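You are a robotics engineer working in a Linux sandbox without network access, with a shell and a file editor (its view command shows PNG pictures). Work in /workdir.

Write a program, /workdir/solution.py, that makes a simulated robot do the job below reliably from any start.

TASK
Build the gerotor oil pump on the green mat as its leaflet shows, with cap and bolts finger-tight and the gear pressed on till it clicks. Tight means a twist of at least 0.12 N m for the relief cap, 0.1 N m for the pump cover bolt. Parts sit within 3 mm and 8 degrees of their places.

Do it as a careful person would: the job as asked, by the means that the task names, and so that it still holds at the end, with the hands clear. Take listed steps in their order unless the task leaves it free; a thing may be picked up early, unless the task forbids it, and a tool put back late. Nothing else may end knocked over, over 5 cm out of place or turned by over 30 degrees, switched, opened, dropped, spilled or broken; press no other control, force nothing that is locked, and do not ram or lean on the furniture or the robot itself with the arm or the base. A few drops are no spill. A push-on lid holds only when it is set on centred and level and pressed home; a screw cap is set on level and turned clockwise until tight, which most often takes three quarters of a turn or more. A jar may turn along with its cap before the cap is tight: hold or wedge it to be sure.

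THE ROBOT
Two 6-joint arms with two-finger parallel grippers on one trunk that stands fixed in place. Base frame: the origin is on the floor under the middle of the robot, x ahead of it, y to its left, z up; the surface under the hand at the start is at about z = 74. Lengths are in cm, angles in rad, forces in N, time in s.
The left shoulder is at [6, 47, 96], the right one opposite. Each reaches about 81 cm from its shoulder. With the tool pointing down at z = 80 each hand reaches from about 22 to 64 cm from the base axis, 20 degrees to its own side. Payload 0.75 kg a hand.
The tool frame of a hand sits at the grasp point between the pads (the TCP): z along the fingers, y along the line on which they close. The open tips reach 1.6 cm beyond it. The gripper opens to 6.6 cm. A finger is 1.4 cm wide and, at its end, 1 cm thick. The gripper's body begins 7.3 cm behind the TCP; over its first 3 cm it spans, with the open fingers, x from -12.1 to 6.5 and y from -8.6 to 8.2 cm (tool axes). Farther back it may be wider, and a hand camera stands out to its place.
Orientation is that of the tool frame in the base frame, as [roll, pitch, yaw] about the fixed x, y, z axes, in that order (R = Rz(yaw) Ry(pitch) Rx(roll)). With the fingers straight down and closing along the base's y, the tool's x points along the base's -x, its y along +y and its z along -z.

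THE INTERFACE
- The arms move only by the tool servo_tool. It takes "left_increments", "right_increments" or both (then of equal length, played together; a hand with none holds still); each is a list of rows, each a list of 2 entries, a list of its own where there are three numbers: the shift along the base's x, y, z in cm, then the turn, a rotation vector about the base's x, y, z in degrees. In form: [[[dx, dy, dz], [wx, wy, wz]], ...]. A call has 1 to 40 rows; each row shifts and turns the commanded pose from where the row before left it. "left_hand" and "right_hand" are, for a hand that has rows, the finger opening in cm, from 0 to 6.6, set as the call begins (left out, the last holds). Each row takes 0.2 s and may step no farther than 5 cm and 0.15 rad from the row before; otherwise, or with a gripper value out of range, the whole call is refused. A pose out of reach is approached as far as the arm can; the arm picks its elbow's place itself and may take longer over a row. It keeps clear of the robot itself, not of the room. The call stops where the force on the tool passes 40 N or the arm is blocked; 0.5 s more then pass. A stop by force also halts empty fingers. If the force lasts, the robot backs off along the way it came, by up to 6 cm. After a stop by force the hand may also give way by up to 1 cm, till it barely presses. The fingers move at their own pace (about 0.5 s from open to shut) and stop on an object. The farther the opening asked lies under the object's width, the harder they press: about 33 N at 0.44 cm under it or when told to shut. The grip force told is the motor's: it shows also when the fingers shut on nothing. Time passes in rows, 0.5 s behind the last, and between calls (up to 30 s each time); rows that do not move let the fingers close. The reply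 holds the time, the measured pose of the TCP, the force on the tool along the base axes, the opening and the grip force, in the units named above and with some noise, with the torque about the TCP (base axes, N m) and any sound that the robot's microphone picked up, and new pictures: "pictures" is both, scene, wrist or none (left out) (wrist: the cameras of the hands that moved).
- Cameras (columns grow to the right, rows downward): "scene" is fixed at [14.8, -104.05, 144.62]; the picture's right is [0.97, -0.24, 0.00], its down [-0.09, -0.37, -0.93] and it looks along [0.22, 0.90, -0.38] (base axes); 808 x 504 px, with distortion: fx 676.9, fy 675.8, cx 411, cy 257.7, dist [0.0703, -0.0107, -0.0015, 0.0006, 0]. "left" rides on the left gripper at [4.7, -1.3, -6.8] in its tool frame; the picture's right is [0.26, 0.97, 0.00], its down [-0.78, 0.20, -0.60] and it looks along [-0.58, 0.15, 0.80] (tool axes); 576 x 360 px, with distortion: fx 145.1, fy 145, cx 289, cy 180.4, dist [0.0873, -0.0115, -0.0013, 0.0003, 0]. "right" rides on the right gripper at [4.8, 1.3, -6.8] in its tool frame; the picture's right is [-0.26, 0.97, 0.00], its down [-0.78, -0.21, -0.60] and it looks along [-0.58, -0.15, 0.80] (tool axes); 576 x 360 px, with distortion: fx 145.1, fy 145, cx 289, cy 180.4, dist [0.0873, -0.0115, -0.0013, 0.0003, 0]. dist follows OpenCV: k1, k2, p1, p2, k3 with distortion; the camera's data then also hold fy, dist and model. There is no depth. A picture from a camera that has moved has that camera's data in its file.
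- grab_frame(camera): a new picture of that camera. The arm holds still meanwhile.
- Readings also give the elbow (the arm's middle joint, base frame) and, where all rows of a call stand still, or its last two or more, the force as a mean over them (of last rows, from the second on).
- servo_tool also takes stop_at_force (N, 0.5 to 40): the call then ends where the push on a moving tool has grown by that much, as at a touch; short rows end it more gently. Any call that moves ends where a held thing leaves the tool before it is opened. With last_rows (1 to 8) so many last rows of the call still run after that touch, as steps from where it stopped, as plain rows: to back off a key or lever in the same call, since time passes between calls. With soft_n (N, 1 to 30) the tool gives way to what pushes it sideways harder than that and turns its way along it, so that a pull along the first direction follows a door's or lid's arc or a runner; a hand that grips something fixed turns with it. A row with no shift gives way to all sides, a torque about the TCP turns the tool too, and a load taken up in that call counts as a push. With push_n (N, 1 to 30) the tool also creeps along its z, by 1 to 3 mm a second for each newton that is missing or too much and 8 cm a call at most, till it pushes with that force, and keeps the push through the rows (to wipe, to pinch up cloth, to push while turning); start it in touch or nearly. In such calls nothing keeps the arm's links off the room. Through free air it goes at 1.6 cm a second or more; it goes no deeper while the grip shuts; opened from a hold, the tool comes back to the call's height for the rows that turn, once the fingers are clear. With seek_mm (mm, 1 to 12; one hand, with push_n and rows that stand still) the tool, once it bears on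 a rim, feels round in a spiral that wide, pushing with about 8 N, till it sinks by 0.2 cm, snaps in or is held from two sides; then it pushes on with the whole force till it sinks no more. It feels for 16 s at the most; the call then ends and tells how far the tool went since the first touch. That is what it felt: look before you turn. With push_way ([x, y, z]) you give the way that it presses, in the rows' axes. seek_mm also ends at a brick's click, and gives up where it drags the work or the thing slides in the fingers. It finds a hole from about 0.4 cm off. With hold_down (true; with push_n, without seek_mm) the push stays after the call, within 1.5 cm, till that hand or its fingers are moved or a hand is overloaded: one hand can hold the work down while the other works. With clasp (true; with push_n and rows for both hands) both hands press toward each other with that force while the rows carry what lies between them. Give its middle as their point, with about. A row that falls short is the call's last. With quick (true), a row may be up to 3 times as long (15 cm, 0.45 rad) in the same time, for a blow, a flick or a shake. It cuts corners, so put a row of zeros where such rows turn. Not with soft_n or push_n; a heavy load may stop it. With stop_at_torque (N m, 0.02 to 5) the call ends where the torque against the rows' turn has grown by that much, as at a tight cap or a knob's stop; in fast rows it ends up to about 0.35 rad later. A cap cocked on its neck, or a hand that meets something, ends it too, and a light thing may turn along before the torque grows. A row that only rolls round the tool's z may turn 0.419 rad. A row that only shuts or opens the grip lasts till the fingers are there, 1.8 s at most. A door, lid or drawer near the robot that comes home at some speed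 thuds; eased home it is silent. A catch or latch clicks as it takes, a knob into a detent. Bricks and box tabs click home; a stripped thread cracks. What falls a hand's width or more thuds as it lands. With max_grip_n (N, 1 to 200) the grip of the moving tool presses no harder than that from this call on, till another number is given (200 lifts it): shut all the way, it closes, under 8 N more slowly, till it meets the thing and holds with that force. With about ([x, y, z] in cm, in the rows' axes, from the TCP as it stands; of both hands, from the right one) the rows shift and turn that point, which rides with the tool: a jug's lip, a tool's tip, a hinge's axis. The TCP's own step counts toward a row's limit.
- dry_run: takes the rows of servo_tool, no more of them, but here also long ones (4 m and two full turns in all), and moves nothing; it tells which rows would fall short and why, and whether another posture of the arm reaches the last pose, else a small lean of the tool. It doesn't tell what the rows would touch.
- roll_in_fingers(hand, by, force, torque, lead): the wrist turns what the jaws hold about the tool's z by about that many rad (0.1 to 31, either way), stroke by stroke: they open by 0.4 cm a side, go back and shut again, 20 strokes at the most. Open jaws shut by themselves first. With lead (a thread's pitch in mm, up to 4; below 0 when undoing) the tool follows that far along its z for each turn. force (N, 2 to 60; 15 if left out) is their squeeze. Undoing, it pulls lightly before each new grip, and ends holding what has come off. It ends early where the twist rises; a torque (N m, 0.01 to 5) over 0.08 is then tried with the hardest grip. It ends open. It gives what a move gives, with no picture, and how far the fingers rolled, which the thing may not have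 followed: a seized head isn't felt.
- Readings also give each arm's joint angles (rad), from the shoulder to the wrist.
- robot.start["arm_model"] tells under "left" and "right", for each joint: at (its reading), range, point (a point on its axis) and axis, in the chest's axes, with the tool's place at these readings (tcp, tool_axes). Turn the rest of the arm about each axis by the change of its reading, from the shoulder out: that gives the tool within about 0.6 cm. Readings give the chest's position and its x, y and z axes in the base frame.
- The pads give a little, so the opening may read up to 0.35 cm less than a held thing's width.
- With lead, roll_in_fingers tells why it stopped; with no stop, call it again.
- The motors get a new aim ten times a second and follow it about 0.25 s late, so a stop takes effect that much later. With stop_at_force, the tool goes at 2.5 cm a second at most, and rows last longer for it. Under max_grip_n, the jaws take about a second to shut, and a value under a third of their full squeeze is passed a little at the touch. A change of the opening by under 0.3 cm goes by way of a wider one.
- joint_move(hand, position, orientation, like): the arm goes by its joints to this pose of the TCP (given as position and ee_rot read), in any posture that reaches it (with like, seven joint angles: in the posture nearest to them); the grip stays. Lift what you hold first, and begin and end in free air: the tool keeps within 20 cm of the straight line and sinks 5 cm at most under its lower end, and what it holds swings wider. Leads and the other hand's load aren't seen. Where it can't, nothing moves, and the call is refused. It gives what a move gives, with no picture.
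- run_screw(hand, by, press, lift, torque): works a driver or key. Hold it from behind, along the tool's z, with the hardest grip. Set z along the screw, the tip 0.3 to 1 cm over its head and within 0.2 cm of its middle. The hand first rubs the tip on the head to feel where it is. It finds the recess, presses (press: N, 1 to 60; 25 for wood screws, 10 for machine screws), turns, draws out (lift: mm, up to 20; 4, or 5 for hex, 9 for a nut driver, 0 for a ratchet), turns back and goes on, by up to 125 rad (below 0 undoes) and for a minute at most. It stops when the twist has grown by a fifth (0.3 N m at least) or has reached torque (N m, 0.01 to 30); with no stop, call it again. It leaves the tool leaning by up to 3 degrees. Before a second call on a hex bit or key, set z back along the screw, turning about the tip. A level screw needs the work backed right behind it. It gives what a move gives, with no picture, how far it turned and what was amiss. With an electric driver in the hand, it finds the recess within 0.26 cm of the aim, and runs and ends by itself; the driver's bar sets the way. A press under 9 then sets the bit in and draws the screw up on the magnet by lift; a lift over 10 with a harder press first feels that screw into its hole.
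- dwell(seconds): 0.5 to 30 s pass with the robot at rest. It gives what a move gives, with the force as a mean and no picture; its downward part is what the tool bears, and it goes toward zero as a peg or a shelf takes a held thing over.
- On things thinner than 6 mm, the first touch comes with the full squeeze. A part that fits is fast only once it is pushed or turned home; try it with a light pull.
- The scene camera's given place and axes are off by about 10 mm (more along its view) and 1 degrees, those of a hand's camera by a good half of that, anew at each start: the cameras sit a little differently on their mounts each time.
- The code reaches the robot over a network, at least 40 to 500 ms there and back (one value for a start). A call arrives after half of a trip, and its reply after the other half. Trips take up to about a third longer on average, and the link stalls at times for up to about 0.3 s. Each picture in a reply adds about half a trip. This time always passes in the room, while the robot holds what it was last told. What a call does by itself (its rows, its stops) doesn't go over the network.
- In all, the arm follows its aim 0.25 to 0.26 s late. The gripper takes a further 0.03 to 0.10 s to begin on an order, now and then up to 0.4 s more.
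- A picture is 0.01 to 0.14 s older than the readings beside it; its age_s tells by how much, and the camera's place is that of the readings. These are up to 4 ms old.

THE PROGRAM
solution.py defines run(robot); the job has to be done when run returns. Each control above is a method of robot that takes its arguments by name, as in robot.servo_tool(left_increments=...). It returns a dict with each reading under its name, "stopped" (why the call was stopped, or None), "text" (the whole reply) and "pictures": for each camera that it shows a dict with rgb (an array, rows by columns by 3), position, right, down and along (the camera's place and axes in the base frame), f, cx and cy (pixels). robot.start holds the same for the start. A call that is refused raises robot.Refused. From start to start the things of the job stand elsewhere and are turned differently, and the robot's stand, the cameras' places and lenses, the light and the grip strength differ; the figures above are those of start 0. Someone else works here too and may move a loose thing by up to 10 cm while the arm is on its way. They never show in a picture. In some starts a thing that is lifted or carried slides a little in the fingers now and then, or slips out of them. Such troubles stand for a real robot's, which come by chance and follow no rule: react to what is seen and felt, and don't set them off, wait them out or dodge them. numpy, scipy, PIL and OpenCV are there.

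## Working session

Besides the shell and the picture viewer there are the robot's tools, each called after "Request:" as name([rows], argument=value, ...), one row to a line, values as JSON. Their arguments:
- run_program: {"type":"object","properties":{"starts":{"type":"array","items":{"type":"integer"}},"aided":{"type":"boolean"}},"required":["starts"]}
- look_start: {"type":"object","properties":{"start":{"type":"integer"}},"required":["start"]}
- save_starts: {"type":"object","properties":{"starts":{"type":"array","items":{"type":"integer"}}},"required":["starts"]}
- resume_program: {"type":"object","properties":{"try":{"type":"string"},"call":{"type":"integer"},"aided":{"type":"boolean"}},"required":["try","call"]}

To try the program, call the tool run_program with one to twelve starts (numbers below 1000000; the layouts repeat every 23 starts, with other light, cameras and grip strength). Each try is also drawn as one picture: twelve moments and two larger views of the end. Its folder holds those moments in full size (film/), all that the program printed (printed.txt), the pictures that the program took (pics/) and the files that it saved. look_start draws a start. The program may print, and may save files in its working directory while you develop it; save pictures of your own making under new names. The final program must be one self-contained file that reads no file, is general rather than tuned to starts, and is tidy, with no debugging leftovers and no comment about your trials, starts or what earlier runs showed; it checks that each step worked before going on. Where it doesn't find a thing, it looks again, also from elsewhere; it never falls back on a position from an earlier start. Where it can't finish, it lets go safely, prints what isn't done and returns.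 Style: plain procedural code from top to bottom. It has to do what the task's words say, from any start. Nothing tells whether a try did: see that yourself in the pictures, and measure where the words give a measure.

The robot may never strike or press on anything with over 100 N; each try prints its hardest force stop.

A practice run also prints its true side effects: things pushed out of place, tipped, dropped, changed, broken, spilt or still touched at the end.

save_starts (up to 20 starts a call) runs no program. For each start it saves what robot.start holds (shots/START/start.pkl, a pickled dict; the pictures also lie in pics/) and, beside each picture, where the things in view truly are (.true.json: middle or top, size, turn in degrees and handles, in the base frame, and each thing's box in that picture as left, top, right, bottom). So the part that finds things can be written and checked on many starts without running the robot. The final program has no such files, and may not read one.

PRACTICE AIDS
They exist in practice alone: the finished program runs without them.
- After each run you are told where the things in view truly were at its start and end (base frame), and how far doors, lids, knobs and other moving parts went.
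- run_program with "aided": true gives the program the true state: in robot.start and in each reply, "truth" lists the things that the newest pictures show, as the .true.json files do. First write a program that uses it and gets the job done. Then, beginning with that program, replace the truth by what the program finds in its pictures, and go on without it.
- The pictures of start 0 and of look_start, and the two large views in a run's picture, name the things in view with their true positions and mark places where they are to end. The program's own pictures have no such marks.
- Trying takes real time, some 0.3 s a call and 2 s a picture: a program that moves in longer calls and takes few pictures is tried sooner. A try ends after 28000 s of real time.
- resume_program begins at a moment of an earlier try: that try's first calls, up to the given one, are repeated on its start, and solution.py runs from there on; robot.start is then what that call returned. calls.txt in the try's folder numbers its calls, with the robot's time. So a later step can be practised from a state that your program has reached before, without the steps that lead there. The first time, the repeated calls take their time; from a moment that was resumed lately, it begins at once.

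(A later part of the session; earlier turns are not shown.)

```bash
cd /workdir && cat src/s9_job.py src/s9z_run.py; cat dev/tracer.py; cat solution.py; cat dev/drv.py; cat dev/o.sh dev/mv.py
```

```text
# ---------------------------------------------------------------- handling a part

# The height on the body at which a part begins to enter, how far it is led in, and how far will do.
ENTRIES = {"outer rotor": (BODY_TOP, 0.5, 0.25), "inner rotor": (BODY_TOP, 1.4, 1.05), "plunger": (NECK_TOP, 0.5, 0.25),
           "spring": (NECK_TOP, 1.1, 0.5), "cap": (NECK_TOP + 0.5, 0.85, 0.3), "cover": (POCKET_FLOOR + SHAFT_TOP, 4.15, 3.75),
           "bolt": (BODY_TOP + PLATE + 1.5, 0.8, 0.4), "gear": (POCKET_FLOOR + SHAFT_TOP, 1.9, 1.2)}


def expect(hand, name, shift):
    """Measures a thing that may have moved a little since it was last seen."""
    doubt(name, [shift, shift, 0, 0, 0, shift / 6], LEVEL)
    if name not in look(hand):
        raise RuntimeError(f"the {name} is not where it was")


def withdraw(hand, heights=(0.8, 4)):
    start = where(hand)
    for height in heights:
        move(hand, raised(hand, start, height), pace=0.8)


def pick(hand, name, grip):
    def goal(height):
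        return raised(hand, where(name) @ grip, height)
    tall = top_of(name)[2] - carry(goal(0), TIP)[2]
    call_on(hand)
    travel(hand, goal(tall + 2.5), opening_for(name))
    expect(hand, name, 0.15)
    move(hand, goal(min(tall, 1.3) + 0.6), pace=1)
    expect(hand, name, 0.03)
    settle(hand, goal(min(tall, 1.3) + 0.6), tolerance=0.1)
    if lower(hand, goal(0)) > 0.35:
        raise RuntimeError(f"the fingers met something on their way to the {name}")
    press(hand, 0)
    look(hand)
    pause(hand, 3, 0)
    width = HOLDS[kind_of(name)][1]
    if not 0.85 * width - 0.35 < world[hand]["opening"] < width + 0.45:
        raise RuntimeError(f"the fingers did not get the {name}")
    attach(name, hand)
    pose = world["pose"][name]
    displace(name, inverse(pose) @ frame((0, -carry(pose @ grip, TIP)[1], 0)) @ pose)
    doubt(name, [0.04, 0.04, 0.02, 0.005, 0.005, 0.05], where(hand))
    look(hand)
    withdraw(hand, (0.6, 1.8, 3.2))


def check_hold(hand, name):
    """Measures the held part anew, as it may have slid or drooped in the fingers."""
    view = picture_by(hand)
    droop = 0.03 if name in ("body", "cover") else 0.008
    for slide in (0.12, 0.5):
        doubt(name, [0.02, 0.02, slide, droop, droop, 0.01], LEVEL)
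        if measure(view, name):
            break
        doubt(name, [0.2, 0.02, 0.2, 0.01, 0.1, 0.01], where(hand))
    return view


def let_go(hand, name, parent, pose):
    """Opens the fingers and draws back. The part is taken to come to rest at a pose on the parent."""
    press(hand, 0)
    if parent is None:
        stand(name, pose, (0.3, 0.1), 0.002 + 0.05 * lying(pose))
    else:
        set_node(name, parent, pose, [0.04, 0.04, 0.15, 0.01, 0.01, 0.06])
    pause(hand, 3, world[hand]["opening"] + 1.3)
    withdraw(hand)


def put(hand, name, place):
    def goal(height):
        return raised(hand, place @ inverse(world["pose"][name]), height)
    travel(hand, goal(2))
    measure_all(check_hold(hand, name))
    if lower(hand, goal(-0.3)) > 0.9:
        raise RuntimeError(f"the {name} met something as it was set down")
    let_go(hand, name, None, frame((*where(name)[:2, 3], place[2, 3]), place))
    look(hand)


def shift(name, plan):
    _, hand, grip, place = plan
    if hand is None:
        raise RuntimeError(f"there is no way to move the {name}")
    pick(hand, name, grip)
    put(hand, name, place)


def place_body():
    """Sees to it that the body stands on the mat where the main hand can work on it from straight above."""
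    bother = 1.5
    for _ in range(9):
        inspect("body")
        _, site, in_the_way = best_site(world["main"], bother)
        plan = None if in_the_way or length(gap(site, where("body"))) < 0.01 else best_shift("body")
        if plan and plan[1]:
            site = plan[3]
        in_the_way = in_the_way or hemmed_in(site)
        if in_the_way:
            inspect(in_the_way[0])
            shift(in_the_way[0], best_shift(in_the_way[0], pump_at(site)))
        elif plan:
            shift("body", plan)
            bother += 1
        else:
            return
    raise RuntimeError("the body could not be brought within reach")


def fetch(name):
    """Gets a part into the main hand, by way of a nearer place on the mat where that makes it easier to fit."""
    hand = world["main"]
    for _ in range(4):
        if world["parent"][name] is None:
            inspect(name)
        grips = grips_of(name, where(name))
        cost, index = best_grip(hand, name, grips, fitting_costs(name, grips))
        plan = best_shift(name) if cost > 2.5 else (np.inf, None, None, None)
        if index is not None and cost < plan[0] + 0.5:
            return pick(hand, name, grips[index])
        shift(name, plan)
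    raise RuntimeError(f"the {name} could not be brought within reach")


def choose_seat(hand, name):
    """The way to turn the held part on the body that suits the arm and leaves the body in the camera's sight."""
    seats, (entry, depth, _) = seats_of(name), ENTRIES[kind_of(name)]
    tools = where("body") @ frame(UP * (entry - depth + 0.3 - SEATS[name][2])) @ seats @ inverse(world["pose"][name])
    outward = where("body")[:3, :3] @ (*SEATS[name][:2], 0) / 5
    boxes = np.delete(gripper_boxes(opening_for(name)), [0, 4], axis=0)
    index = best_of(hand, tools, 0.3 + 0.3 * tools[:, :3, 0] @ outward, boxes, obstacles())[1]
    if index is None:
        raise RuntimeError(f"the {name} is held in a way in which it can't be fitted")
    return seats[index]


def insert(name):
    """Leads the held part into its seat, and tries again, a little to the side, where it bears on a rim."""
    hand, (entry, depth, enough) = world["main"], ENTRIES[kind_of(name)]
    chosen, offset, height = choose_seat(hand, name), np.zeros(3), entry

    def seat():
        return min(seats_of(name), key=lambda pose: length(gap(pose, chosen)))

    def goal(level):
        place = seat()
        if kind_of(name) == "bolt":
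            holes = carry(world["pose"]["cover"], [(-EAR, 0, PLATE), (EAR, 0, PLATE)])
            place[:2, 3] += 0.7 * (holes[np.argmax(holes @ place[:3, 3])] - place[:3, 3])[:2]
        return where("body") @ frame(offset + UP * (level - place[2, 3])) @ place @ inverse(world["pose"][name])

    def foot():
        return carry(world["pose"][name], UP * shape_of(name)["bounds"][0, 2])
    travel(hand, raised(hand, goal(entry), 2))
    check_hold(hand, name)
    expect(hand, "body", 0.25)
    move(hand, goal(entry + 0.5), pace=0.8)
    for attempt in range(10):
        for _ in range(3):
            settle(hand, goal(height + 0.4), foot())
            expect(hand, "body", 0.02)
            if length(miss_of(hand, goal(height), foot())[:2]) < 0.07:
                break
        height = entry - depth + lower(hand, goal(entry - depth), foot())
        if entry - height > enough:
            return seat()
        move(hand, goal(height + 0.6), pace=0.5)
        check_hold(hand, name)
        doubt("body", [0.1, 0.1, 0, 0, 0, 0.02])
        offset = 0.08 * np.sqrt(attempt) * heading(2.4 * attempt)
    raise RuntimeError(f"the {name} did not go in")
# ---------------------------------------------------------------- the steps of the leaflet

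PITCH, FLAT = 0.125, np.pi / 3
# How far above its seat a part stands before it is screwed or pressed home.
PROUD = {"cap": 0.65, "bolt": 0.8, "gear": 0.3}


def shows_seated(view, name):
    if not measure(view, "body"):
        return False
    if name == "plunger":
        return paint_share(view, name, view["back"] @ relate(view["hand"], name)[0]) > 0.2
    found, pose = measure_turned(view, name), world["pose"][name]
    height = pose[2, 3] - SEATS[name][2]
    return found and -0.3 < height < 0.3 + 1.5 * PROUD.get(kind_of(name), 0) and lean_of(pose) < 0.12


def check_seated(name):
    """Tells whether the part is seen in its seat, from where the hand is or from elsewhere."""
    for turned in (None, 0.0, 1.2, -1.2):
        doubt("body", [0.2, 0.2, 0, 0, 0, 0.04])
        view = picture_by(world["main"]) if turned is None else view_of(top_of(name), 11, turned)
        if view is not None and shows_seated(view, name):
            return True
    return False


def over_head(hand, name):
    """The tool straight over a part on the body, with the wrist's axis on the part's, the fingers on two flats,
    and the camera above the body as far as the wrist allows."""
    pose, outward = where(name), where("body")[:3, :3] @ (*SEATS[name][:2], 0)
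    bearing = from_shoulder(hand, pose[:3, 3])[1]
    facing = bearing + np.clip(wrap(np.arctan2(outward[1], outward[0]) - bearing), -1.8, 1.8) * outward.any()
    facing += wrap(yaw_of(pose) - facing, FLAT)
    return tool_pose(carry(pose, UP * HOLDS[kind_of(name)][0]), facing) @ frame((0.25, 0, 0))


def reach_down(hand, name):
    call_on(hand)
    travel(hand, raised(hand, over_head(hand, name), 3.5), opening_for(name))
    expect(hand, "body", 0.15)
    move(hand, raised(hand, over_head(hand, name), 1.8), pace=1)
    expect(hand, "body", 0.03)
    settle(hand, raised(hand, over_head(hand, name), 1.8), tolerance=0.1)
    if lower(hand, over_head(hand, name)) > 0.25:
        raise RuntimeError(f"the fingers met something on their way to the {name}")


def bear_down(hand, name, force):
    """Shuts the fingers on a part that stands on the body, and presses on it."""
    rest, width = pressing_aim(hand, 0), HOLDS[kind_of(name)][1]
    drive(hand, [rest] * 2 + list(np.linspace(rest, pressing_aim(hand, force), 6)), 0)
    if not width - 0.35 < world[hand]["opening"] < 1.16 * width:
        raise RuntimeError(f"the fingers did not get the {name}")


def roll(hand, angle, pace, wait=0, **options):
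    aim = world[hand]["aim"]
    return drive(hand, [aim] * wait + list(np.linspace(aim, aim + ROLL * angle, 2 + int(abs(angle) / pace))[1:]), **options)


def twist_of(hand, reply):
    return float(np.dot(reply[hand + "_ft_torque"], world[hand]["read"][:3, 2]))


def tighten(hand, name):
    return True


def screw_in(name):
    """Turns a cap or bolt home stroke by stroke. The hand presses down on it so that the body doesn't turn along."""
    hand, arm = world["main"], world[world["main"]]
    reach_down(hand, name)
    for _ in range(20):
        roll(hand, FLAT * np.floor((2.8 - arm["aim"][5]) / FLAT), 0.35)
        bear_down(hand, name, 16)
        start = arm["joints"][5]
        tight = roll(hand, -4 * FLAT, 0.11, stop_at_torque=0.12)["stopped"] and tighten(hand, name)
        press(hand, 0)
        height = world["pose"][name][2, 3] + (arm["joints"][5] - start) * PITCH / (2 * np.pi)
        flats = facing_of(where(hand))
        set_node(name, "body", upright(*SEATS[name][:2], height, flats - yaw_of(where("body"))), [0.02, 0.02, 0.06, 0, 0, 0.1])
        doubt(name, [0, 0, 0, 0.003, 0.003, 0])
        roll(hand, joints_for(hand, over_head(hand, name))[5] - arm["aim"][5], 0.35, wait=3, opening=opening_for(name))
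        doubt("body", [0, 0, 0, 0, 0, 0.12])
        expect(hand, "body", 0.3)
        displace(name, upright(0, 0, 0, wrap(flats - yaw_of(where(name)), FLAT)))
        if tight:
            return withdraw(hand)
        settle(hand, over_head(hand, name), tolerance=0.12, level=0.12, tries=3)
    raise RuntimeError(f"the {name} did not come tight")


def press_on(name):
    """Presses the gear down its shaft till it clicks."""
    hand = world["main"]
    reach_down(hand, name)
    bear_down(hand, name, 8)
    for force in (13, 18, 18):
        press(hand, force)
    press(hand, 0)
    pause(hand, 3, opening_for(name))
    withdraw(hand)
    if "snap" not in world["heard"]:
        raise RuntimeError(f"the {name} did not click")


def fit(name):
    """Does one step of the leaflet, from whatever state an earlier attempt at it has left."""
    if world["parent"][name] == "body" and not check_seated(name):
        stand(name, upright(*where(name)[:2, 3], MAT), (3, 1))
    if world["parent"][name] != "body":
        if world["parent"][name] != world["main"]:
            fetch(name)
        world["heard"] = ""
        seat = insert(name)
        let_go(world["main"], name, "body", frame(UP * PROUD.get(kind_of(name), 0)) @ seat)
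        if not check_seated(name):
            raise RuntimeError(f"the {name} is not seen in its seat")
    if kind_of(name) in ("cap", "bolt"):
        screw_in(name)
    if name == "gear":
        press_on(name)


def back_off():
    """After a mishap the hand lets go of anything that it isn't carrying, and rises."""
    hand = world["working"]
    if hand is not None:
        press(hand, 0)
        pause(hand, 3, None if children_of(hand) else max(2.5, world[hand]["opening"] + 0.8))
        withdraw(hand, (1, 3, 7))


def persist(step, *arguments):
    """Tries a step till it works, a few times at most."""
    for attempt in range(7):
        try:
            if attempt:
                back_off()
            step(*arguments)
            return True
        except (RuntimeError, world["robot"].Refused) as trouble:
            print("Trouble:", trouble)
    return False


def run(robot):
    start_world(robot)
    steps = [("finding the kit", survey), ("choosing an arm", choose_arm), ("placing the body", place_body)]
    steps += [(f"fitting the {name}", fit, name) for name in SEATS]
    while steps and persist(*steps[0][1:]):
        steps.pop(0)
    if world["working"] is not None:
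        persist(park, world["working"])
    print("Not done: " + ", ".join(step[0] for step in steps) + "." if steps else "The pump is built.")
"""wraps the main steps of sol with logging"""
from drv import *
import drv, functools
def short(a):
    if isinstance(a,str): return a
    if isinstance(a,np.ndarray) and a.shape==(4,4): return f'{a[:3,3].round(1)}t{np.degrees(min(tilt_of(a),lean_of(a))):.0f}'
    if isinstance(a,float): return f'{a:.2f}'
    return ''
def wrapf(name,after=None,before=True):
    f=getattr(sol,name)
    def g(*a,**k):
        flush()
        if before: print(f"# {name}",*[short(x) for x in a],f"@{D['calls']}")
        r=f(*a,**k); flush()
        if after: after(r,*a)
        return r
    setattr(sol,name,g)
def st(h,t=''):
    r=D['last']; print('  ',t,'tip',carry(where(h),TIP),'Fz',r[h+'_force'][2],'p %.1f'%pressure(h),'tw %.3f lag %.0f'%(twist_of(h,r),-1000*slack_of(h)[5]),'w',r[h+'_gripper_width'])
def inhand(n): P=world['pose'][n]; print('   in hand',n,P[:3,3],'axis',P[:3,2],'w',world[world['parent'][n]]['opening']); tr(n)
def install():
    wrapf('survey',lambda r:[tr(n) for n in ('body','cover','inner rotor')]); wrapf('choose_arm',lambda r:print('   main',world['main']))
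    wrapf('fit'); wrapf('inspect',lambda r,n:tr(n)); wrapf('pick',lambda r,h,n,g:inhand(n)); wrapf('put',lambda r,h,n,p:tr(n)); wrapf('insert',lambda r,n:tr(n,'body'))
    wrapf('check_hold',lambda r,h,n:inhand(n),False); wrapf('lower',lambda r,h,g,*a:print('   lowered %.2f'%r,'miss',miss_of(h,g,*a[:1])[:2],'p %.1f'%pressure(h)),False)
    wrapf('check_seated',lambda r,n:(print('   seated',r,world['pose'][n][:3,3],'lean %.0f yaw %.0f'%(np.degrees(lean_of(world['pose'][n])),np.degrees(yaw_of(world['pose'][n])))),tr(n,'body')))
    wrapf('screw_in',lambda r,n:tr(n,'body')); wrapf('press_on',lambda r,n:tr(n,'body')); wrapf('back_off'); wrapf('note_loss',lambda r,n:print('   lost at',where(n)[:3,3],world['parent'][n]))
    wrapf('bear_down',lambda r,h,n,f:(st(h,'bear z %.2f'%world['pose'][n][2,3]),tr(n,'body')),False)
    wrapf('roll',lambda r,h,a,p,*x:st(h,'stroke') if p<.2 else None,False)
    wrapf('spot',lambda r,v,n,*a:print('   spot',n,'%.2f'%r[0],short(r[1])) if r[0]>.4 or 'mat' in world else None,False)
    _p=print
    def trouble(*a):
        flush(); _p(*a,f"@{D['calls']}")
        if a[0]=='Trouble:': _p('    at',' < '.join(f.name for f in traceback.extract_tb(sys.exc_info()[2])[::-1] if f.name not in('g','persist')))
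    sol.print=trouble
def go(robot):
    begin(robot); install()
    try: sol.run(Spy(robot))
    except Exception: traceback.print_exc(file=sys.stdout)
    finally: end()
import sys; sys.path.insert(0,'/workdir/dev')
import tracer as T
from drv import *
import sol
def tighten(h,n):
    a=world[h]; T.st(h,'at stop'); pause(h,3,pictures='wrist'); T.st(h,'rest'); q=a['joints'][5]
    def yaws(): print('      yaws',D['truth']['body']['yaw'],[(t['yaw'],t['foot_top_z']) for t in D['last']['truth'] if t['name'] in('relief cap','pump cover bolt') and length(np.array(t['centre'][:2])-where(n)[:2,3])<2])
    yaws(); press(h,19); T.st(h,'repress')
    for i in range(12):
        drive(h,[a['aim']-ROLL*.012]*3,**({'pictures':'wrist'} if i%3==2 else {})); T.st(h,'   creep %.0f'%((a['joints'][5]-q)*1000))
        if i%3==2: yaws()
    return True
sol.tighten=tighten
def run(robot): T.go(robot)
"""dev driver: wraps sol with logging"""
import sys,pickle,time,copy,traceback,importlib
import numpy as np, cv2
import sol
from sol import *
np.set_printoptions(suppress=True,precision=2,linewidth=220)
D={'n':0,'pics':[],'truth':{},'calls':0,'t0':time.time(),'quiet':False}
NAMES={'pump body':'body','outer rotor':'outer rotor','inner rotor with shaft':'inner rotor','pump cover':'cover','brass relief plunger':'plunger','red relief spring':'spring','relief cap':'cap','drive gear':'gear'}
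MID={'body':(0,.97,2.05),'outer rotor':(0,0,.7),'inner rotor':(0,0,2.2),'cover':(0,0,1),'plunger':(0,0,.8),'spring':(0,0,1.2),'cap':(0,0,.95),'gear':(0,0,.9),'bolt 1':(0,0,-.2),'bolt 2':(0,0,-.2)}
def note_truth(r):
    for t in r.get('truth') or []:
        n=NAMES.get(t['name'])
        if t['name']=='pump cover bolt':
            c=[b for b in('bolt 1','bolt 2') if known(b)]
            if len(c)==2: n=min(c,key=lambda b:length(where(b)[:3,3]-t['centre']))
        if n: D['truth'][n]=dict(t,call=D['calls'])
def true_pose(n,t=None):
    t=t or D['truth'][n]
    return upright(*t['centre'],np.radians(t['yaw']+(30 if n.startswith(('cap','bolt')) else 0)))@frame(-np.array(MID[n]))
def tr(*names):
    for n in names:
        if n in D['truth'] and known(n):
            t=D['truth'][n]; W=where(n)
            print('   truth',n,t['centre'],'yaw',t['yaw'],'tilt',t['tilt'],'foot',t['foot_top_z'],'| est-true',carry(W,MID[n])-t['centre'],'yaw',round(np.degrees(wrap(yaw_of(W)-yaw_of(true_pose(n)))),1),'lean',round(np.degrees(lean_of(W)),1),'(stale)' if t['call']<D['calls'] else '')
class Spy:
    def __init__(s,r): s.r=r; s.start=r.start; s.Refused=r.Refused
    def __getattr__(s,control):
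        def f(**k):
            flush(); r=getattr(s.r,control)(**k); D['calls']+=1; D['last']=r; note_truth(r)
            D.setdefault('moves',[]).append((D['calls'],r.get('time'),{x:v for x,v in k.items() if 'incre' not in x},{h:(world[h]['aim'].copy(),world[h]['joints'].copy(),world[h]['sag'].copy(),world[h]['band'].copy(),r.get(h+'_force'),r.get(h+'_gripper_width'),r.get(h+'_gripper_force')) for h in HANDS}))
            if r.get('stopped'): print('   STOP',D['calls'],r['stopped'][:110])
            t=[l for l in r['text'].split('\n') if not l.startswith(('left_','right_','chest','time','stopped','stops so far','left joints allow','right joints allow')) and 'picture' not in l and 'truth' not in l[:8] and l.strip()]
            if t: print('   TEXT',D['calls'],' | '.join(t)[:160])
            return r
        return f
_match=sol.match
def match(view,name,farthest=45):
    f=_match(view,name,farthest); view.setdefault('log',[]).append(f"{name}:{f['score']:.2f}/{f['count']:.0f}/{f.get('strain',0):.0f}"); return f
sol.match=match
_hv=sol.hand_view
def hand_view(hand,picture):
    flush(); reply=D.get('last',{})
    v=_hv(hand,picture); D['view']=v; v['n']=D['n']; D['n']+=1; v['call']=D['calls']
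    D['snap']=D.get('snap',[]); D['snap'].append({'hand':hand,'picture':picture,'world':snap(),'call':D['calls'],'truth':reply.get('truth')})
    return v
sol.hand_view=hand_view
def snap(): return {k:(x if k=='walls' else copy.deepcopy(x)) for k,x in world.items() if k!='robot'}
def flush():
    v=D.pop('view',None)
    if v is None: return
    print(f"  pic {v['n']} call {v['call']} {v['hand']}",' '.join(x for x in v.get('log',[])[-14:] if not x.endswith(':0.00/0/0') and (not D.get('only') or x.split(':')[0] in D['only'])))
    D['snap'][-1]['after']=snap()
_tr=sol.take_readings
def take_readings(r):
    flush(); _tr(r)
sol.take_readings=take_readings
def begin(robot):
    sys.stdout=open('out.txt','w',buffering=1); D['t0']=time.time()
def end():
    flush(); pickle.dump(D.get('snap',[]),open('snap.pkl','wb')); pickle.dump(D.get('moves',[]),open('moves.pkl','wb')); print('calls',D['calls'],'pics',D['n'],'real',round(time.time()-D['t0']),'cpu',round(time.process_time()),'sim',D.get('last',{}).get('time'))
def truth_init(robot):
    T=robot.start['truth']; s=[1,1,.02,.002,.002,.1]
    for t in T:
        if t['name'] in NAMES: n=NAMES[t['name']]; set_node(n,None,true_pose(n,t),s)
def seed(start):
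    st=pickle.load(open(f'/workdir/shots/{start%23}/start.pkl','rb'))
    import json,glob
    seen={}
    for f in sorted(glob.glob(f'/workdir/shots/{start%23}/pics/*.true.json')):
        d=json.load(open(f)); d=d if isinstance(d,list) else d.get('things',d)
        for t in d: seen[(t['name'],tuple(t['centre']))]=t
    s=[.3,.3,.02,.002,.002,.05]
    for t in seen.values():
        if t['name'] in NAMES: n=NAMES[t['name']]; set_node(n,None,true_pose(n,t),s)
    i=where('inner rotor')[:3,3]
    for k,t in enumerate(sorted([t for t in seen.values() if t['name']=='pump cover bolt'],key=lambda t:length(i-t['centre']))): set_node(f'bolt {k+1}',None,true_pose('bolt 1',t),s)
    set_node('rack',None,upright(i[0],i[1],74,yaw_of(where('spring'))),s)
    for n,h in RACK_HOLES.items(): set_node(n,'rack',h,[.08,.08,.03,.003,.003,.05])
    outline_mat(carry(where('rack'),[(x,y,0) for x in (-6.5,35.5) for y in (-6,33)]*2))
def start_no():
    import os; return int(os.getcwd().split('start')[-1].split('_')[0])
def resume(robot,run,call):
    import glob
    S=pickle.load(open(glob.glob(f'/workdir/runs/*{run}/snap.pkl')[-1],'rb')); s=[s for s in S if s['call']<=call][-1]
    world.clear(); world.update(s['after'],robot=robot); D['calls']=call; sol.take_readings(robot.start); D['last']=robot.start
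#!/bin/bash
# usage: o.sh RUN_START from-pattern keep-regex
awk "/$2/{f=1} f" /workdir/runs/${1%%_*}_start${1##*_}/out.txt | grep -v "TEXT.*stops so far" | grep -E "$3" | sed 's/ | est-true/ |/; s/foot //; s/truth //; s/  */ /g; s/\[ /[/g; s/ \]/]/g' | cut -c1-${W:-170}
import sys,pickle,glob,numpy as np
np.set_printoptions(suppress=True,precision=3,linewidth=220)
r,k=sys.argv[1].split('_'); M=pickle.load(open(f'/workdir/runs/{r}_start{k}/moves.pkl','rb')); h=sys.argv[2]; a,b=map(int,sys.argv[3:5])
for m,n in zip(M,M[1:]):
    if a<=m[0]<=b:
        aim,j,sag,band,_,_,_=n[3][h]; f,w,g=m[3][h][4:]
        print(m[0],m[1],{x[-4:]:(round(v,2) if isinstance(v,float) else v) for x,v in m[2].items()},'j',j,'slack',((aim-j-sag)*1000).round().astype(int),'sag',(sag*1000).round().astype(int)[1:3],'F',f,'w',w)
```

```bash
cd /workdir && dev/o.sh 019_6 "# inspect body" "." | grep -v " pic " | head -120
```

```text
# inspect body @87
 spot body 0.82 [45.7 6.1 74.]t0
 body [45.1, 7.0, 76.0] yaw 30.0 tilt 0 [74.0, 78.1] | [0.03 -0.08 0.06] yaw -0.5 lean 0.0 
# pick left body [2.8 2.1 3.3]t0 @90
 lowered -0.12 miss [0.01 0.02] p -0.0
 in hand body [0.07 -3.51 3.12] axis [-0. 0.01 -1.] w 0.83
 body [45.3, 6.8, 79.5] yaw 32.0 tilt 1 [77.4, 81.7] | [0.1 -0.14 0.11] yaw -1.0 lean 0.2 
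# put left body [44.4 12.9 74.]t0 @109
 in hand body [0.03 -3.49 3.2] axis [-0.01 -0. -1.] w 0.83
 body [43.6, 14.2, 77.7] yaw 31.0 tilt 1 [75.5, 79.9] | [0.14 -0.27 0.04] yaw -0.4 lean 0.9 
 lowered 0.27 miss [-0.11 -0.05] p 4.1
 body [43.8, 14.0, 76.0] yaw 30.0 tilt 0 [74.0, 78.1] | [0.21 -0.2 0.05] yaw 0.2 lean 0.0 
# inspect body @122
 spot body 0.67 [44.5 13. 74.]t0
 body [43.8, 14.0, 76.0] yaw 30.0 tilt 0 [74.0, 78.1] | [0.25 -0.2 0.05] yaw -1.8 lean 0.0 
# fit outer rotor @125
# inspect outer rotor @125
 spot outer rotor 0.77 [46.5 26.1 74.]t0
 outer rotor [46.3, 26.2, 74.7] yaw -68.0 tilt 0 [74.0, 75.4] | [0.2 -0.07 -0.02] yaw 71.9 lean 0.0 
# pick left outer rotor [0.1 -0.1 2.3]t0 @128
 lowered -0.10 miss [-0.02 0.02] p 0.6
 in hand outer rotor [0.12 -0.01 2.13] axis [-0. 0. -1.] w 5.52
 outer rotor [46.2, 26.4, 77.8] yaw -68.0 tilt 0 [77.1, 78.5] | [0.25 -0.14 -0.02] yaw 72.4 lean 0.3 
# insert outer rotor @143
 in hand outer rotor [0.13 -0.02 2.13] axis [-0. 0. -1.] w 5.52
 outer rotor [44.4, 13.2, 79.2] yaw -63.0 tilt 0 [78.5, 79.9] | [0.18 -0.12 0.11] yaw 71.4 lean 0.3 
 lowered 0.17 miss [-0.03 0.09] p 4.1
 outer rotor [44.7, 13.1, 77.1] yaw -62.0 tilt 0 [76.4, 77.8] | [0.13 -0.1 0.04] yaw 72.1 lean 0.5 
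 body [43.8, 14.0, 76.0] yaw 30.0 tilt 0 [74.0, 78.1] | [0.26 -0.22 0.07] yaw 0.3 lean 0.1 
# check_seated outer rotor @164
 seated True [0.3 -0.04 1.5] lean 0 yaw -20
 outer rotor [44.7, 13.1, 76.1] yaw -62.0 tilt 0 [75.4, 76.8] | [0.15 -0.04 0.12] yaw 72.6 lean 0.2 
 body [43.8, 14.0, 76.0] yaw 30.0 tilt 0 [74.0, 78.1] | [0.28 -0.22 0.07] yaw 0.3 lean 0.1 
# fit inner rotor @165
# pick left inner rotor [0.1 0.1 3.8]t0 @165
 lowered 0.06 miss [-0.05 -0.01] p 0.5
 in hand inner rotor [0.19 -0.01 3.82] axis [0.02 0. -1.] w 1.1
 inner rotor [32.7, 25.1, 81.5] yaw -65.0 tilt 0 [78.2, 84.9] | [0.02 0.02 -0.01] yaw 0.6 lean 0.2 
# insert inner rotor @184
 in hand inner rotor [0.16 -0. 3.85] axis [0.02 0. -1.] w 1.1
 inner rotor [44.5, 13.1, 81.1] yaw -85.0 tilt 0 [77.8, 84.4] | [0.09 -0.08 -0.03] yaw 0.2 lean 0.1 
 lowered 0.04 miss [-0.06 0.07] p 0.0
 inner rotor [44.4, 13.0, 77.7] yaw -86.0 tilt 3 [74.3, 81.1] | [0.18 -0.16 -0.09] yaw 1.6 lean 0.5 
 body [43.8, 14.0, 76.0] yaw 30.0 tilt 0 [74.0, 78.1] | [0.22 -0.23 0.06] yaw 0.2 lean 0.0 
# check_seated inner rotor @204
 seated True [-0.01 -0.01 1.33] lean 0 yaw -116
 inner rotor [44.4, 13.1, 77.6] yaw -86.0 tilt 0 [74.3, 80.9] | [0.12 -0.2 -0.06] yaw -0.1 lean 0.2 
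 body [43.8, 14.0, 76.0] yaw 30.0 tilt 0 [74.0, 78.1] | [0.23 -0.26 0.06] yaw 0.2 lean 0.0 
# fit plunger @205
# inspect plunger @205
 spot plunger 0.68 [30.7 -6.5 74.]t0
 plunger [30.6, -6.2, 74.8] yaw -97.0 tilt 0 [74.0, 75.6] | [0.08 -0.3 -0.] yaw 96.8 lean 0.0 
# pick left plunger [-0.1 -0.1 2.3]t0 @209
 lowered -0.22 miss [-0. -0.04] p -0.0
 in hand plunger [0.12 0.02 1.99] axis [0.01 -0. -1.] w 1.05
 plunger [30.6, -6.3, 78.0] yaw -97.0 tilt 0 [77.2, 78.8] | [0.03 -0.21 0.02] yaw 97.1 lean 0.1 
# insert plunger @226
 in hand plunger [0.12 0.02 1.98] axis [0.01 -0. -1.] w 1.05
 plunger [41.3, 18.3, 80.2] yaw 133.0 tilt 1 [79.4, 81.0] | [-0.08 -0.02 -0.09] yaw 96.9 lean 1.4 
 lowered 0.31 miss [-0.06 0.12] p 5.2
 in hand plunger [0.1 0.03 1.99] axis [0.02 -0. -1.] w 1.05
 plunger [41.4, 18.1, 79.2] yaw 133.0 tilt 0 [78.4, 80.0] | [0.1 -0.07 -0.07] yaw 97.3 lean 0.3 
 lowered 0.28 miss [-0.11 0.07] p 6.1
 in hand plunger [0.09 0.04 1.98] axis [0.03 -0. -1.] w 1.05
 plunger [41.5, 18.1, 79.4] yaw 133.0 tilt 1 [78.6, 80.2] | [0.12 -0.07 -0.09] yaw 97.4 lean 0.3 
 lowered 0.27 miss [-0.09 0.] p 5.4
 in hand plunger [0.08 0.04 1.99] axis [0.04 -0. -1.] w 1.05
 plunger [41.5, 18.0, 79.2] yaw 133.0 tilt 2 [78.4, 80.1] | [0.07 0.01 -0.05] yaw 97.3 lean 0.3 
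 lowered 0.39 miss [-0.26 0.22] p 5.9
 in hand plunger [0.07 0.04 2.] axis [0.04 -0. -1.] w 1.05
 plunger [41.5, 18.1, 79.5] yaw 133.0 tilt 2 [78.7, 80.3] | [0.1 -0.05 -0.09] yaw 97.5 lean 0.2 
 lowered 0.29 miss [-0.03 0.08] p 4.8
 in hand plunger [0.07 0.04 1.99] axis [0.05 -0. -1.] w 1.05
 plunger [41.5, 18.3, 79.4] yaw 133.0 tilt 2 [78.6, 80.2] | [0.12 -0. -0.09] yaw 97.5 lean 0.1 
 lowered 0.32 miss [-0.11 0.03] p 5.6
 in hand plunger [0.07 0.05 1.99] axis [0.05 -0. -1.] w 1.05
 plunger [41.3, 17.9, 79.5] yaw 133.0 tilt 2 [78.7, 80.3] | [0.18 -0.04 -0.07] yaw 97.3 lean 0.0 
 lowered 0.33 miss [0.03 0.07] p 4.3
 in hand plunger [0.07 0.03 1.99] axis [0.05 -0. -1.] w 1.05
 plunger [41.5, 18.2, 79.4] yaw 133.0 tilt 2 [78.5, 80.2] | [0.13 -0.04 -0.11] yaw 97.3 lean 0.7 
 lowered 0.33 miss [-0.14 0.1] p 5.8
 in hand plunger [0.07 0.03 1.99] axis [0.05 -0. -1.] w 1.05
 plunger [41.3, 18.3, 79.4] yaw 133.0 tilt 2 [78.6, 80.2] | [0.14 -0.08 -0.05] yaw 97.1 lean 0.2 
 lowered 0.38 miss [-0.12 0.12] p 4.5
 in hand plunger [0.09 0.03 1.98] axis [0.04 -0. -1.] w 1.05
 plunger [41.4, 17.8, 79.5] yaw 133.0 tilt 2 [78.7, 80.4] | [0.16 -0.04 -0.05] yaw 97.0 lean 0.5 
 lowered 0.32 miss [-0.06 0.15] p 5.5
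 in hand plunger [0.08 0.04 1.99] axis [0.04 -0. -1.] w 1.05
 plunger [41.8, 18.2, 79.5] yaw 133.0 tilt 2 [78.7, 80.3] | [0.18 -0.08 -0.1] yaw 97.3 lean 0.5 
Trouble: the plunger did not go in @341
 at insert < fit
# back_off @341
# fit plunger @346
# insert plunger @346
 in hand plunger [0.07 0.03 1.98] axis [0.05 0. -1.] w 1.05
 plunger [41.2, 18.4, 80.7] yaw 133.0 tilt 2 [79.9, 81.5] | [0.03 -0.08 -0.08] yaw 97.4 lean 0.7 
 lowered 0.30 miss [-0.11 0.11] p 6.5
 in hand plunger [0.07 0.03 1.98] axis [0.05 0. -1.] w 1.05
 plunger [41.5, 17.9, 79.6] yaw 133.0 tilt 2 [78.8, 80.4] | [0.14 -0.09 -0.08] yaw 97.3 lean 0.4 
 lowered 0.31 miss [-0.07 -0.03] p 4.7
 in hand plunger [0.07 0.03 1.98] axis [0.05 0. -1.] w 1.05
 plunger [41.7, 18.0, 79.5] yaw 133.0 tilt 3 [78.7, 80.4] | [0.08 -0.03 -0.02] yaw 97.3 lean 0.5 
 lowered 0.34 miss [-0.12 0.04] p 5.9
 in hand plunger [0.07 0.03 1.98] axis [0.05 0. -1.] w 1.05
 plunger [41.2, 17.9, 79.5] yaw 133.0 tilt 2 [78.6, 80.3] | [0.16 -0.05 -0.11] yaw 97.0 lean 0.0 
 lowered 0.41 miss [-0.23 0.11] p 4.9
 in hand plunger [0.07 0.04 1.98] axis [0.05 0. -1.] w 1.05
 plunger [41.4, 17.8, 79.5] yaw 133.0 tilt 2 [78.6, 80.3] | [0.16 0.01 -0.11] yaw 96.9 lean 0.1 
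 lowered 0.34 miss [-0.15 0.1] p 5.5
 in hand plunger [0.07 0.03 1.99] axis [0.05 0. -1.] w 1.05
 plunger [41.5, 18.2, 79.4] yaw 134.0 tilt 2 [78.6, 80.2] | [0.1 -0.04 -0.09] yaw 96.5 lean 0.1 
 lowered 0.32 miss [-0.11 0.05] p 5.4
 in hand plunger [0.07 0.04 1.99] axis [0.05 -0. -1.] w 1.05
 plunger [41.3, 18.1, 79.5] yaw 133.0 tilt 2 [78.7, 80.4] | [0.15 -0.1 -0.05] yaw 97.4 lean 0.2 
 lowered 0.40 miss [-0.25 0.21] p 4.1
 in hand plunger [0.06 0.03 1.99] axis [0.05 0. -1.] w 1.05
 plunger [41.7, 18.1, 79.6] yaw 133.0 tilt 2 [78.8, 80.4] | [0.16 -0.08 -0.07] yaw 97.0 lean 0.1 
 lowered 0.31 miss [-0.12 0.1] p 5.2
 in hand plunger [0.07 0.03 1.99] axis [0.05 0. -1.] w 1.05
 plunger [41.4, 18.2, 79.4] yaw 133.0 tilt 2 [78.5, 80.2] | [0.09 0. -0.12] yaw 97.2 lean 0.3 
```

View /workdir/start0/pics/000_scene.png

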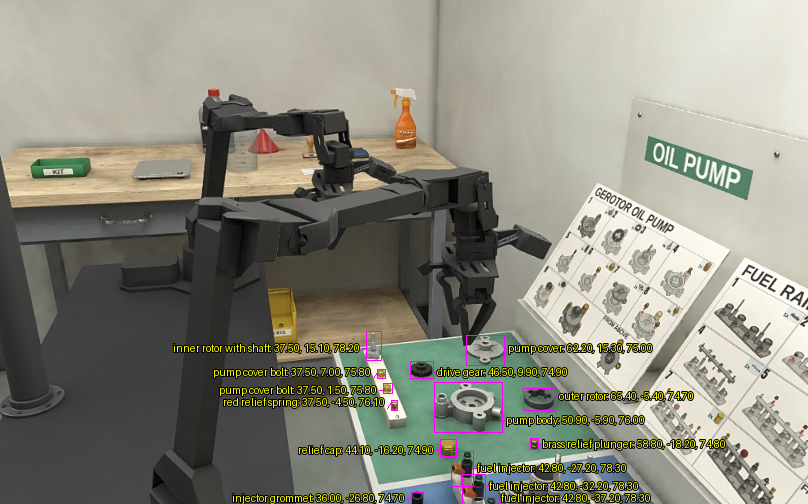

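```bash
cd /workdir && dev/o.sh 019_7 "# inspect body" "." | grep -v " pic " | head -50; 
```

```text
# inspect body @28
 spot body 0.83 [53.3 2.9 74.]t0
 body [53.6, 3.4, 76.0] yaw -43.0 tilt 0 [74.0, 78.1] | [0.23 0.06 0.05] yaw 0.5 lean 0.0 
# inspect outer rotor @31
 spot outer rotor 0.84 [43.6 18.3 74.]t0
 outer rotor [43.4, 18.2, 74.7] yaw 39.0 tilt 0 [74.0, 75.4] | [0.15 0.12 0.] yaw 1.1 lean 0.0 
# pick left outer rotor [-0. -0.2 2.3]t0 @34
 lowered 0.00 miss [0. -0.07] p 0.0
 in hand outer rotor [0.03 0.03 2.27] axis [0. -0.01 -1.] w 5.5
 outer rotor [43.5, 18.3, 77.8] yaw 39.0 tilt 0 [77.1, 78.5] | [0.13 0.11 0.06] yaw 0.6 lean 0.2 
# put left outer rotor [48.5 13.8 74.]t0 @49
 in hand outer rotor [0.03 0.03 2.25] axis [0. -0.01 -1.] w 5.5
 outer rotor [48.2, 13.5, 76.4] yaw 60.0 tilt 0 [75.7, 77.1] | [0.25 0.17 0.13] yaw 0.7 lean 0.4 
 lowered 0.37 miss [-0.1 0.17] p 6.1
 outer rotor [48.4, 13.5, 74.7] yaw 61.0 tilt 0 [74.0, 75.4] | [0.21 0.06 -0.] yaw 0.0 lean 0.0 
# inspect body @62
 spot body 0.83 [53.3 2.8 74.]t0
 body [53.6, 3.4, 76.0] yaw -43.0 tilt 0 [74.0, 78.1] | [0.2 0.06 0.05] yaw 0.6 lean 0.0 
# pick left body [-2. 2.7 3.4]t14 @65
 lowered -0.15 miss [-0.04 0.04] p 0.1
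 STOP 81 stopped in row 1 (left hand): the force on the tool passed its limit at 40 N (the readings are from after the 
Trouble: the left arm was stopped: stopped in row 1 (left hand): the force on the tool passed its limit at 40 N (the readings are from after the stop); the commanded pose
 at turn_joints < move < withdraw < pick < shift < place_body
# back_off @81
 STOP 86 stopped in row 8 (left hand): the force on the tool passed its limit at 40 N (the readings are from after the 
Trouble: the left arm was stopped: stopped in row 8 (left hand): the force on the tool passed its limit at 40 N (the readings are from after the stop); the commanded pose
 at turn_joints < move < withdraw < back_off
# back_off @86
 STOP 91 stopped in row 3 (left hand): the force on the tool passed its limit at 40 N (the readings are from after the 
Trouble: the left arm was stopped: stopped in row 3 (left hand): the force on the tool passed its limit at 40 N (the readings are from after the stop); the commanded pose
 at turn_joints < move < withdraw < back_off
# back_off @91
 STOP 95 stopped in row 5 (left hand): the force on the tool passed its limit at 40 N (the readings are from after the 
Trouble: the left arm was stopped: stopped in row 5 (left hand): the force on the tool passed its limit at 40 N (the readings are from after the stop); the commanded pose
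 at turn_joints < move < withdraw < back_off
# back_off @95
 STOP 99 stopped in row 5 (left hand): the force on the tool passed its limit at 40 N (the readings are from after the 
Trouble: the left arm was stopped: stopped in row 5 (left hand): the force on the tool passed its limit at 40 N (the readings are from after the stop); the commanded pose
 at turn_joints < move < withdraw < back_off
# back_off @99
# inspect body @104
 spot body 0.36 [52.4 4. 74.]t0
 spot body 0.00 
 spot body 0.00 
 spot body 0.00 
 spot body 0.00 
 spot body 0.29 [53.5 1.2 74.]t0
 spot body 0.35 [34.8 3.6 74.]t0
 spot body 0.28 [37.5 19.5 74.]t0
 spot body 0.27 [53.6 7.7 74.]t0
```

```bash
cd /workdir && dev/o.sh 019_12 "# inspect body" "." | grep -v " pic " | head -30; dev/o.sh 019_13 "# inspect body" "." | grep -v " pic " | head -50
```

```text
# inspect body @28
 spot body 0.75 [45.8 -17.2 74.]t0
 body [46.5, -16.1, 76.0] yaw -79.0 tilt 0 [74.0, 78.1] | [0.02 -0.31 0.07] yaw -0.7 lean 0.0 
# fit outer rotor @31
# inspect outer rotor @31
 spot outer rotor 0.75 [42. -2.2 74.]t0
 outer rotor [41.7, -1.8, 74.7] yaw -163.0 tilt 0 [74.0, 75.4] | [0.13 -0.23 -0.01] yaw -144.1 lean 0.0 
# pick right outer rotor [0.2 0. 2.3]t0 @34
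 lowered -0.28 miss [0.01 0.1] p 0.0
 in hand outer rotor [0.11 -0. 2.09] axis [0. 0. -1.] w 5.5
 outer rotor [41.8, -1.8, 77.8] yaw -163.0 tilt 0 [77.1, 78.5] | [0.09 -0.22 0.01] yaw -144.4 lean 0.0 
# insert outer rotor @54
 in hand outer rotor [0.13 -0. 2.06] axis [0. 0. -1.] w 5.5
 outer rotor [45.0, -16.9, 78.7] yaw -175.0 tilt 1 [78.0, 79.5] | [0.09 -0.17 0.22] yaw -144.7 lean 0.9 
 lowered 0.25 miss [-0.12 -0.09] p 4.1
 in hand outer rotor [0.15 0. 1.98] axis [0.01 0. -1.] w 5.49
 outer rotor [45.6, -16.4, 78.1] yaw -175.0 tilt 5 [77.1, 79.2] | [0.06 -0.25 0.15] yaw -144.7 lean 1.0 
 lowered 0.37 miss [0. 0.04] p 4.6
 in hand outer rotor [0.16 0. 1.96] axis [0.03 0. -1.] w 5.53
 outer rotor [45.5, -16.6, 77.2] yaw -175.0 tilt 3 [76.3, 78.2] | [0. -0.35 0.18] yaw -145.0 lean 0.3 
 lowered 0.39 miss [-0.04 0.01] p 6.1
 in hand outer rotor [0.15 0.01 1.96] axis [0.05 -0. -1.] w 5.53
 outer rotor [45.7, -16.5, 78.0] yaw -175.0 tilt 4 [77.0, 78.9] | [0.02 -0.26 0.1] yaw -144.9 lean 0.5 
 lowered 0.41 miss [-0.01 -0.03] p 6.7
 in hand outer rotor [0.14 0.01 1.96] axis [0.06 -0. -1.] w 5.51
 outer rotor [45.4, -16.6, 77.3] yaw -176.0 tilt 2 [76.5, 78.1] | [0.04 -0.26 0.14] yaw -144.1 lean 0.1 
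 lowered 0.43 miss [-0.05 -0.07] p 7.0
 in hand outer rotor [0.14 0.01 1.95] axis [0.07 -0. -1.] w 5.49
 outer rotor [45.6, -16.7, 77.8] yaw -175.0 tilt 3 [76.9, 78.6] | [0.05 -0.33 0.14] yaw -144.5 lean 0.3 
 lowered 0.42 miss [-0.21 -0.1] p 5.6
# inspect body @27
 spot body 0.82 [48.1 -16.3 74.]t0
 body [49.1, -16.5, 76.0] yaw -86.0 tilt 0 [74.0, 78.1] | [-0.18 0.22 0.06] yaw 0.1 lean 0.0 
# fit outer rotor @32
# inspect outer rotor @32
 spot outer rotor 0.65 [60.6 -14.3 74.]t0
 outer rotor [60.7, -14.5, 74.7] yaw -162.0 tilt 0 [74.0, 75.4] | [-0.14 0.23 -0.] yaw -143.4 lean 0.0 
# pick right outer rotor [-0.1 0.1 2.4]t14 @35
 lowered -0.05 miss [0.12 0.07] p -0.0
 in hand outer rotor [0.34 -0.03 2.35] axis [-0.26 0. -0.97] w 5.5
 outer rotor [60.9, -14.5, 77.9] yaw -162.0 tilt 1 [77.2, 78.7] | [-0.19 0.28 0.07] yaw -143.3 lean 0.3 
# put right outer rotor [54. -27.2 74.]t0 @52
 in hand outer rotor [0.34 -0.03 2.36] axis [-0.25 0. -0.97] w 5.5
 outer rotor [53.6, -27.7, 75.9] yaw 144.0 tilt 1 [75.2, 76.6] | [-0.04 0.19 0.06] yaw -144.1 lean 0.8 
 lowered 0.32 miss [-0.21 -0.11] p 5.0
 outer rotor [54.2, -27.4, 74.7] yaw 144.0 tilt 0 [74.0, 75.4] | [-0.08 0.23 0.] yaw -143.7 lean 0.0 
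# inspect outer rotor @66
 spot outer rotor 0.81 [54.1 -27.2 74.]t0
 outer rotor [54.2, -27.4, 74.7] yaw 144.0 tilt 0 [74.0, 75.4] | [-0.11 0.2 -0.] yaw -143.6 lean 0.0 
# pick right outer rotor [0.2 0.1 2.3]t0 @68
 lowered -0.23 miss [0.07 -0.03] p 0.0
 in hand outer rotor [0.26 0.03 1.94] axis [-0. -0. -1.] w 5.46
 outer rotor [54.1, -27.4, 77.9] yaw 144.0 tilt 0 [77.2, 78.6] | [-0.12 0.18 0.06] yaw -143.6 lean 0.1 
# insert outer rotor @89
 in hand outer rotor [0.28 0.03 1.94] axis [-0.01 0. -1.] w 5.46
 outer rotor [48.0, -17.0, 79.2] yaw 158.0 tilt 1 [78.5, 79.9] | [-0.14 0.2 0.08] yaw -143.9 lean 0.7 
 lowered 0.29 miss [-0.1 -0.11] p 4.7
 in hand outer rotor [0.3 0.03 1.9] axis [-0. 0. -1.] w 5.46
 outer rotor [48.2, -16.8, 77.9] yaw 158.0 tilt 2 [77.1, 78.8] | [-0.14 0.27 0.09] yaw -144.0 lean 0.6 
 lowered 0.32 miss [-0.1 -0.05] p 4.7
 in hand outer rotor [0.29 0.02 1.9] axis [0.01 0. -1.] w 5.46
 outer rotor [48.3, -16.8, 78.3] yaw 158.0 tilt 2 [77.4, 79.1] | [-0.18 0.21 0.05] yaw -143.8 lean 0.5 
 lowered 0.37 miss [-0.06 -0.07] p 4.2
 in hand outer rotor [0.29 0.02 1.88] axis [0.03 0. -1.] w 5.46
 outer rotor [48.2, -16.8, 77.9] yaw 158.0 tilt 3 [77.0, 78.7] | [-0.16 0.17 0.06] yaw -144.0 lean 0.4 
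 lowered 0.37 miss [-0.01 -0.04] p 5.5
 in hand outer rotor [0.28 0.02 1.89] axis [0.04 0. -1.] w 5.46
 outer rotor [48.2, -16.8, 78.0] yaw 159.0 tilt 2 [77.2, 78.8] | [-0.21 0.22 0.07] yaw -144.3 lean 0.6 
 lowered 0.42 miss [-0.12 -0.25] p 4.8
 in hand outer rotor [0.28 0.02 1.85] axis [0.05 0. -1.] w 5.46
 outer rotor [48.1, -17.0, 77.8] yaw 158.0 tilt 3 [76.9, 78.7] | [-0.14 0.2 0.11] yaw -143.8 lean 0.4 
 lowered 0.45 miss [-0.26 -0.04] p 6.6
 in hand outer rotor [0.27 0.02 1.83] axis [0.07 0. -1.] w 5.46
 outer rotor [48.2, -16.6, 78.2] yaw 157.0 tilt 5 [77.2, 79.2] | [-0.18 0.13 0.09] yaw -143.2 lean 1.1 
 lowered 0.49 miss [0.02 0.] p 4.1
 in hand outer rotor [0.26 0.02 1.84] axis [0.09 -0. -1.] w 5.46
 outer rotor [47.9, -17.0, 77.4] yaw 158.0 tilt 3 [76.5, 78.3] | [-0.13 0.19 0.11] yaw -143.7 lean 0.5 
 lowered 0.49 miss [-0.16 -0.15] p 6.4
 in hand outer rotor [0.25 0.02 1.85] axis [0.09 -0. -1.] w 5.46
 outer rotor [48.4, -16.9, 78.0] yaw 158.0 tilt 3 [77.1, 78.8] | [-0.16 0.23 0.06] yaw -143.8 lean 0.3 
```

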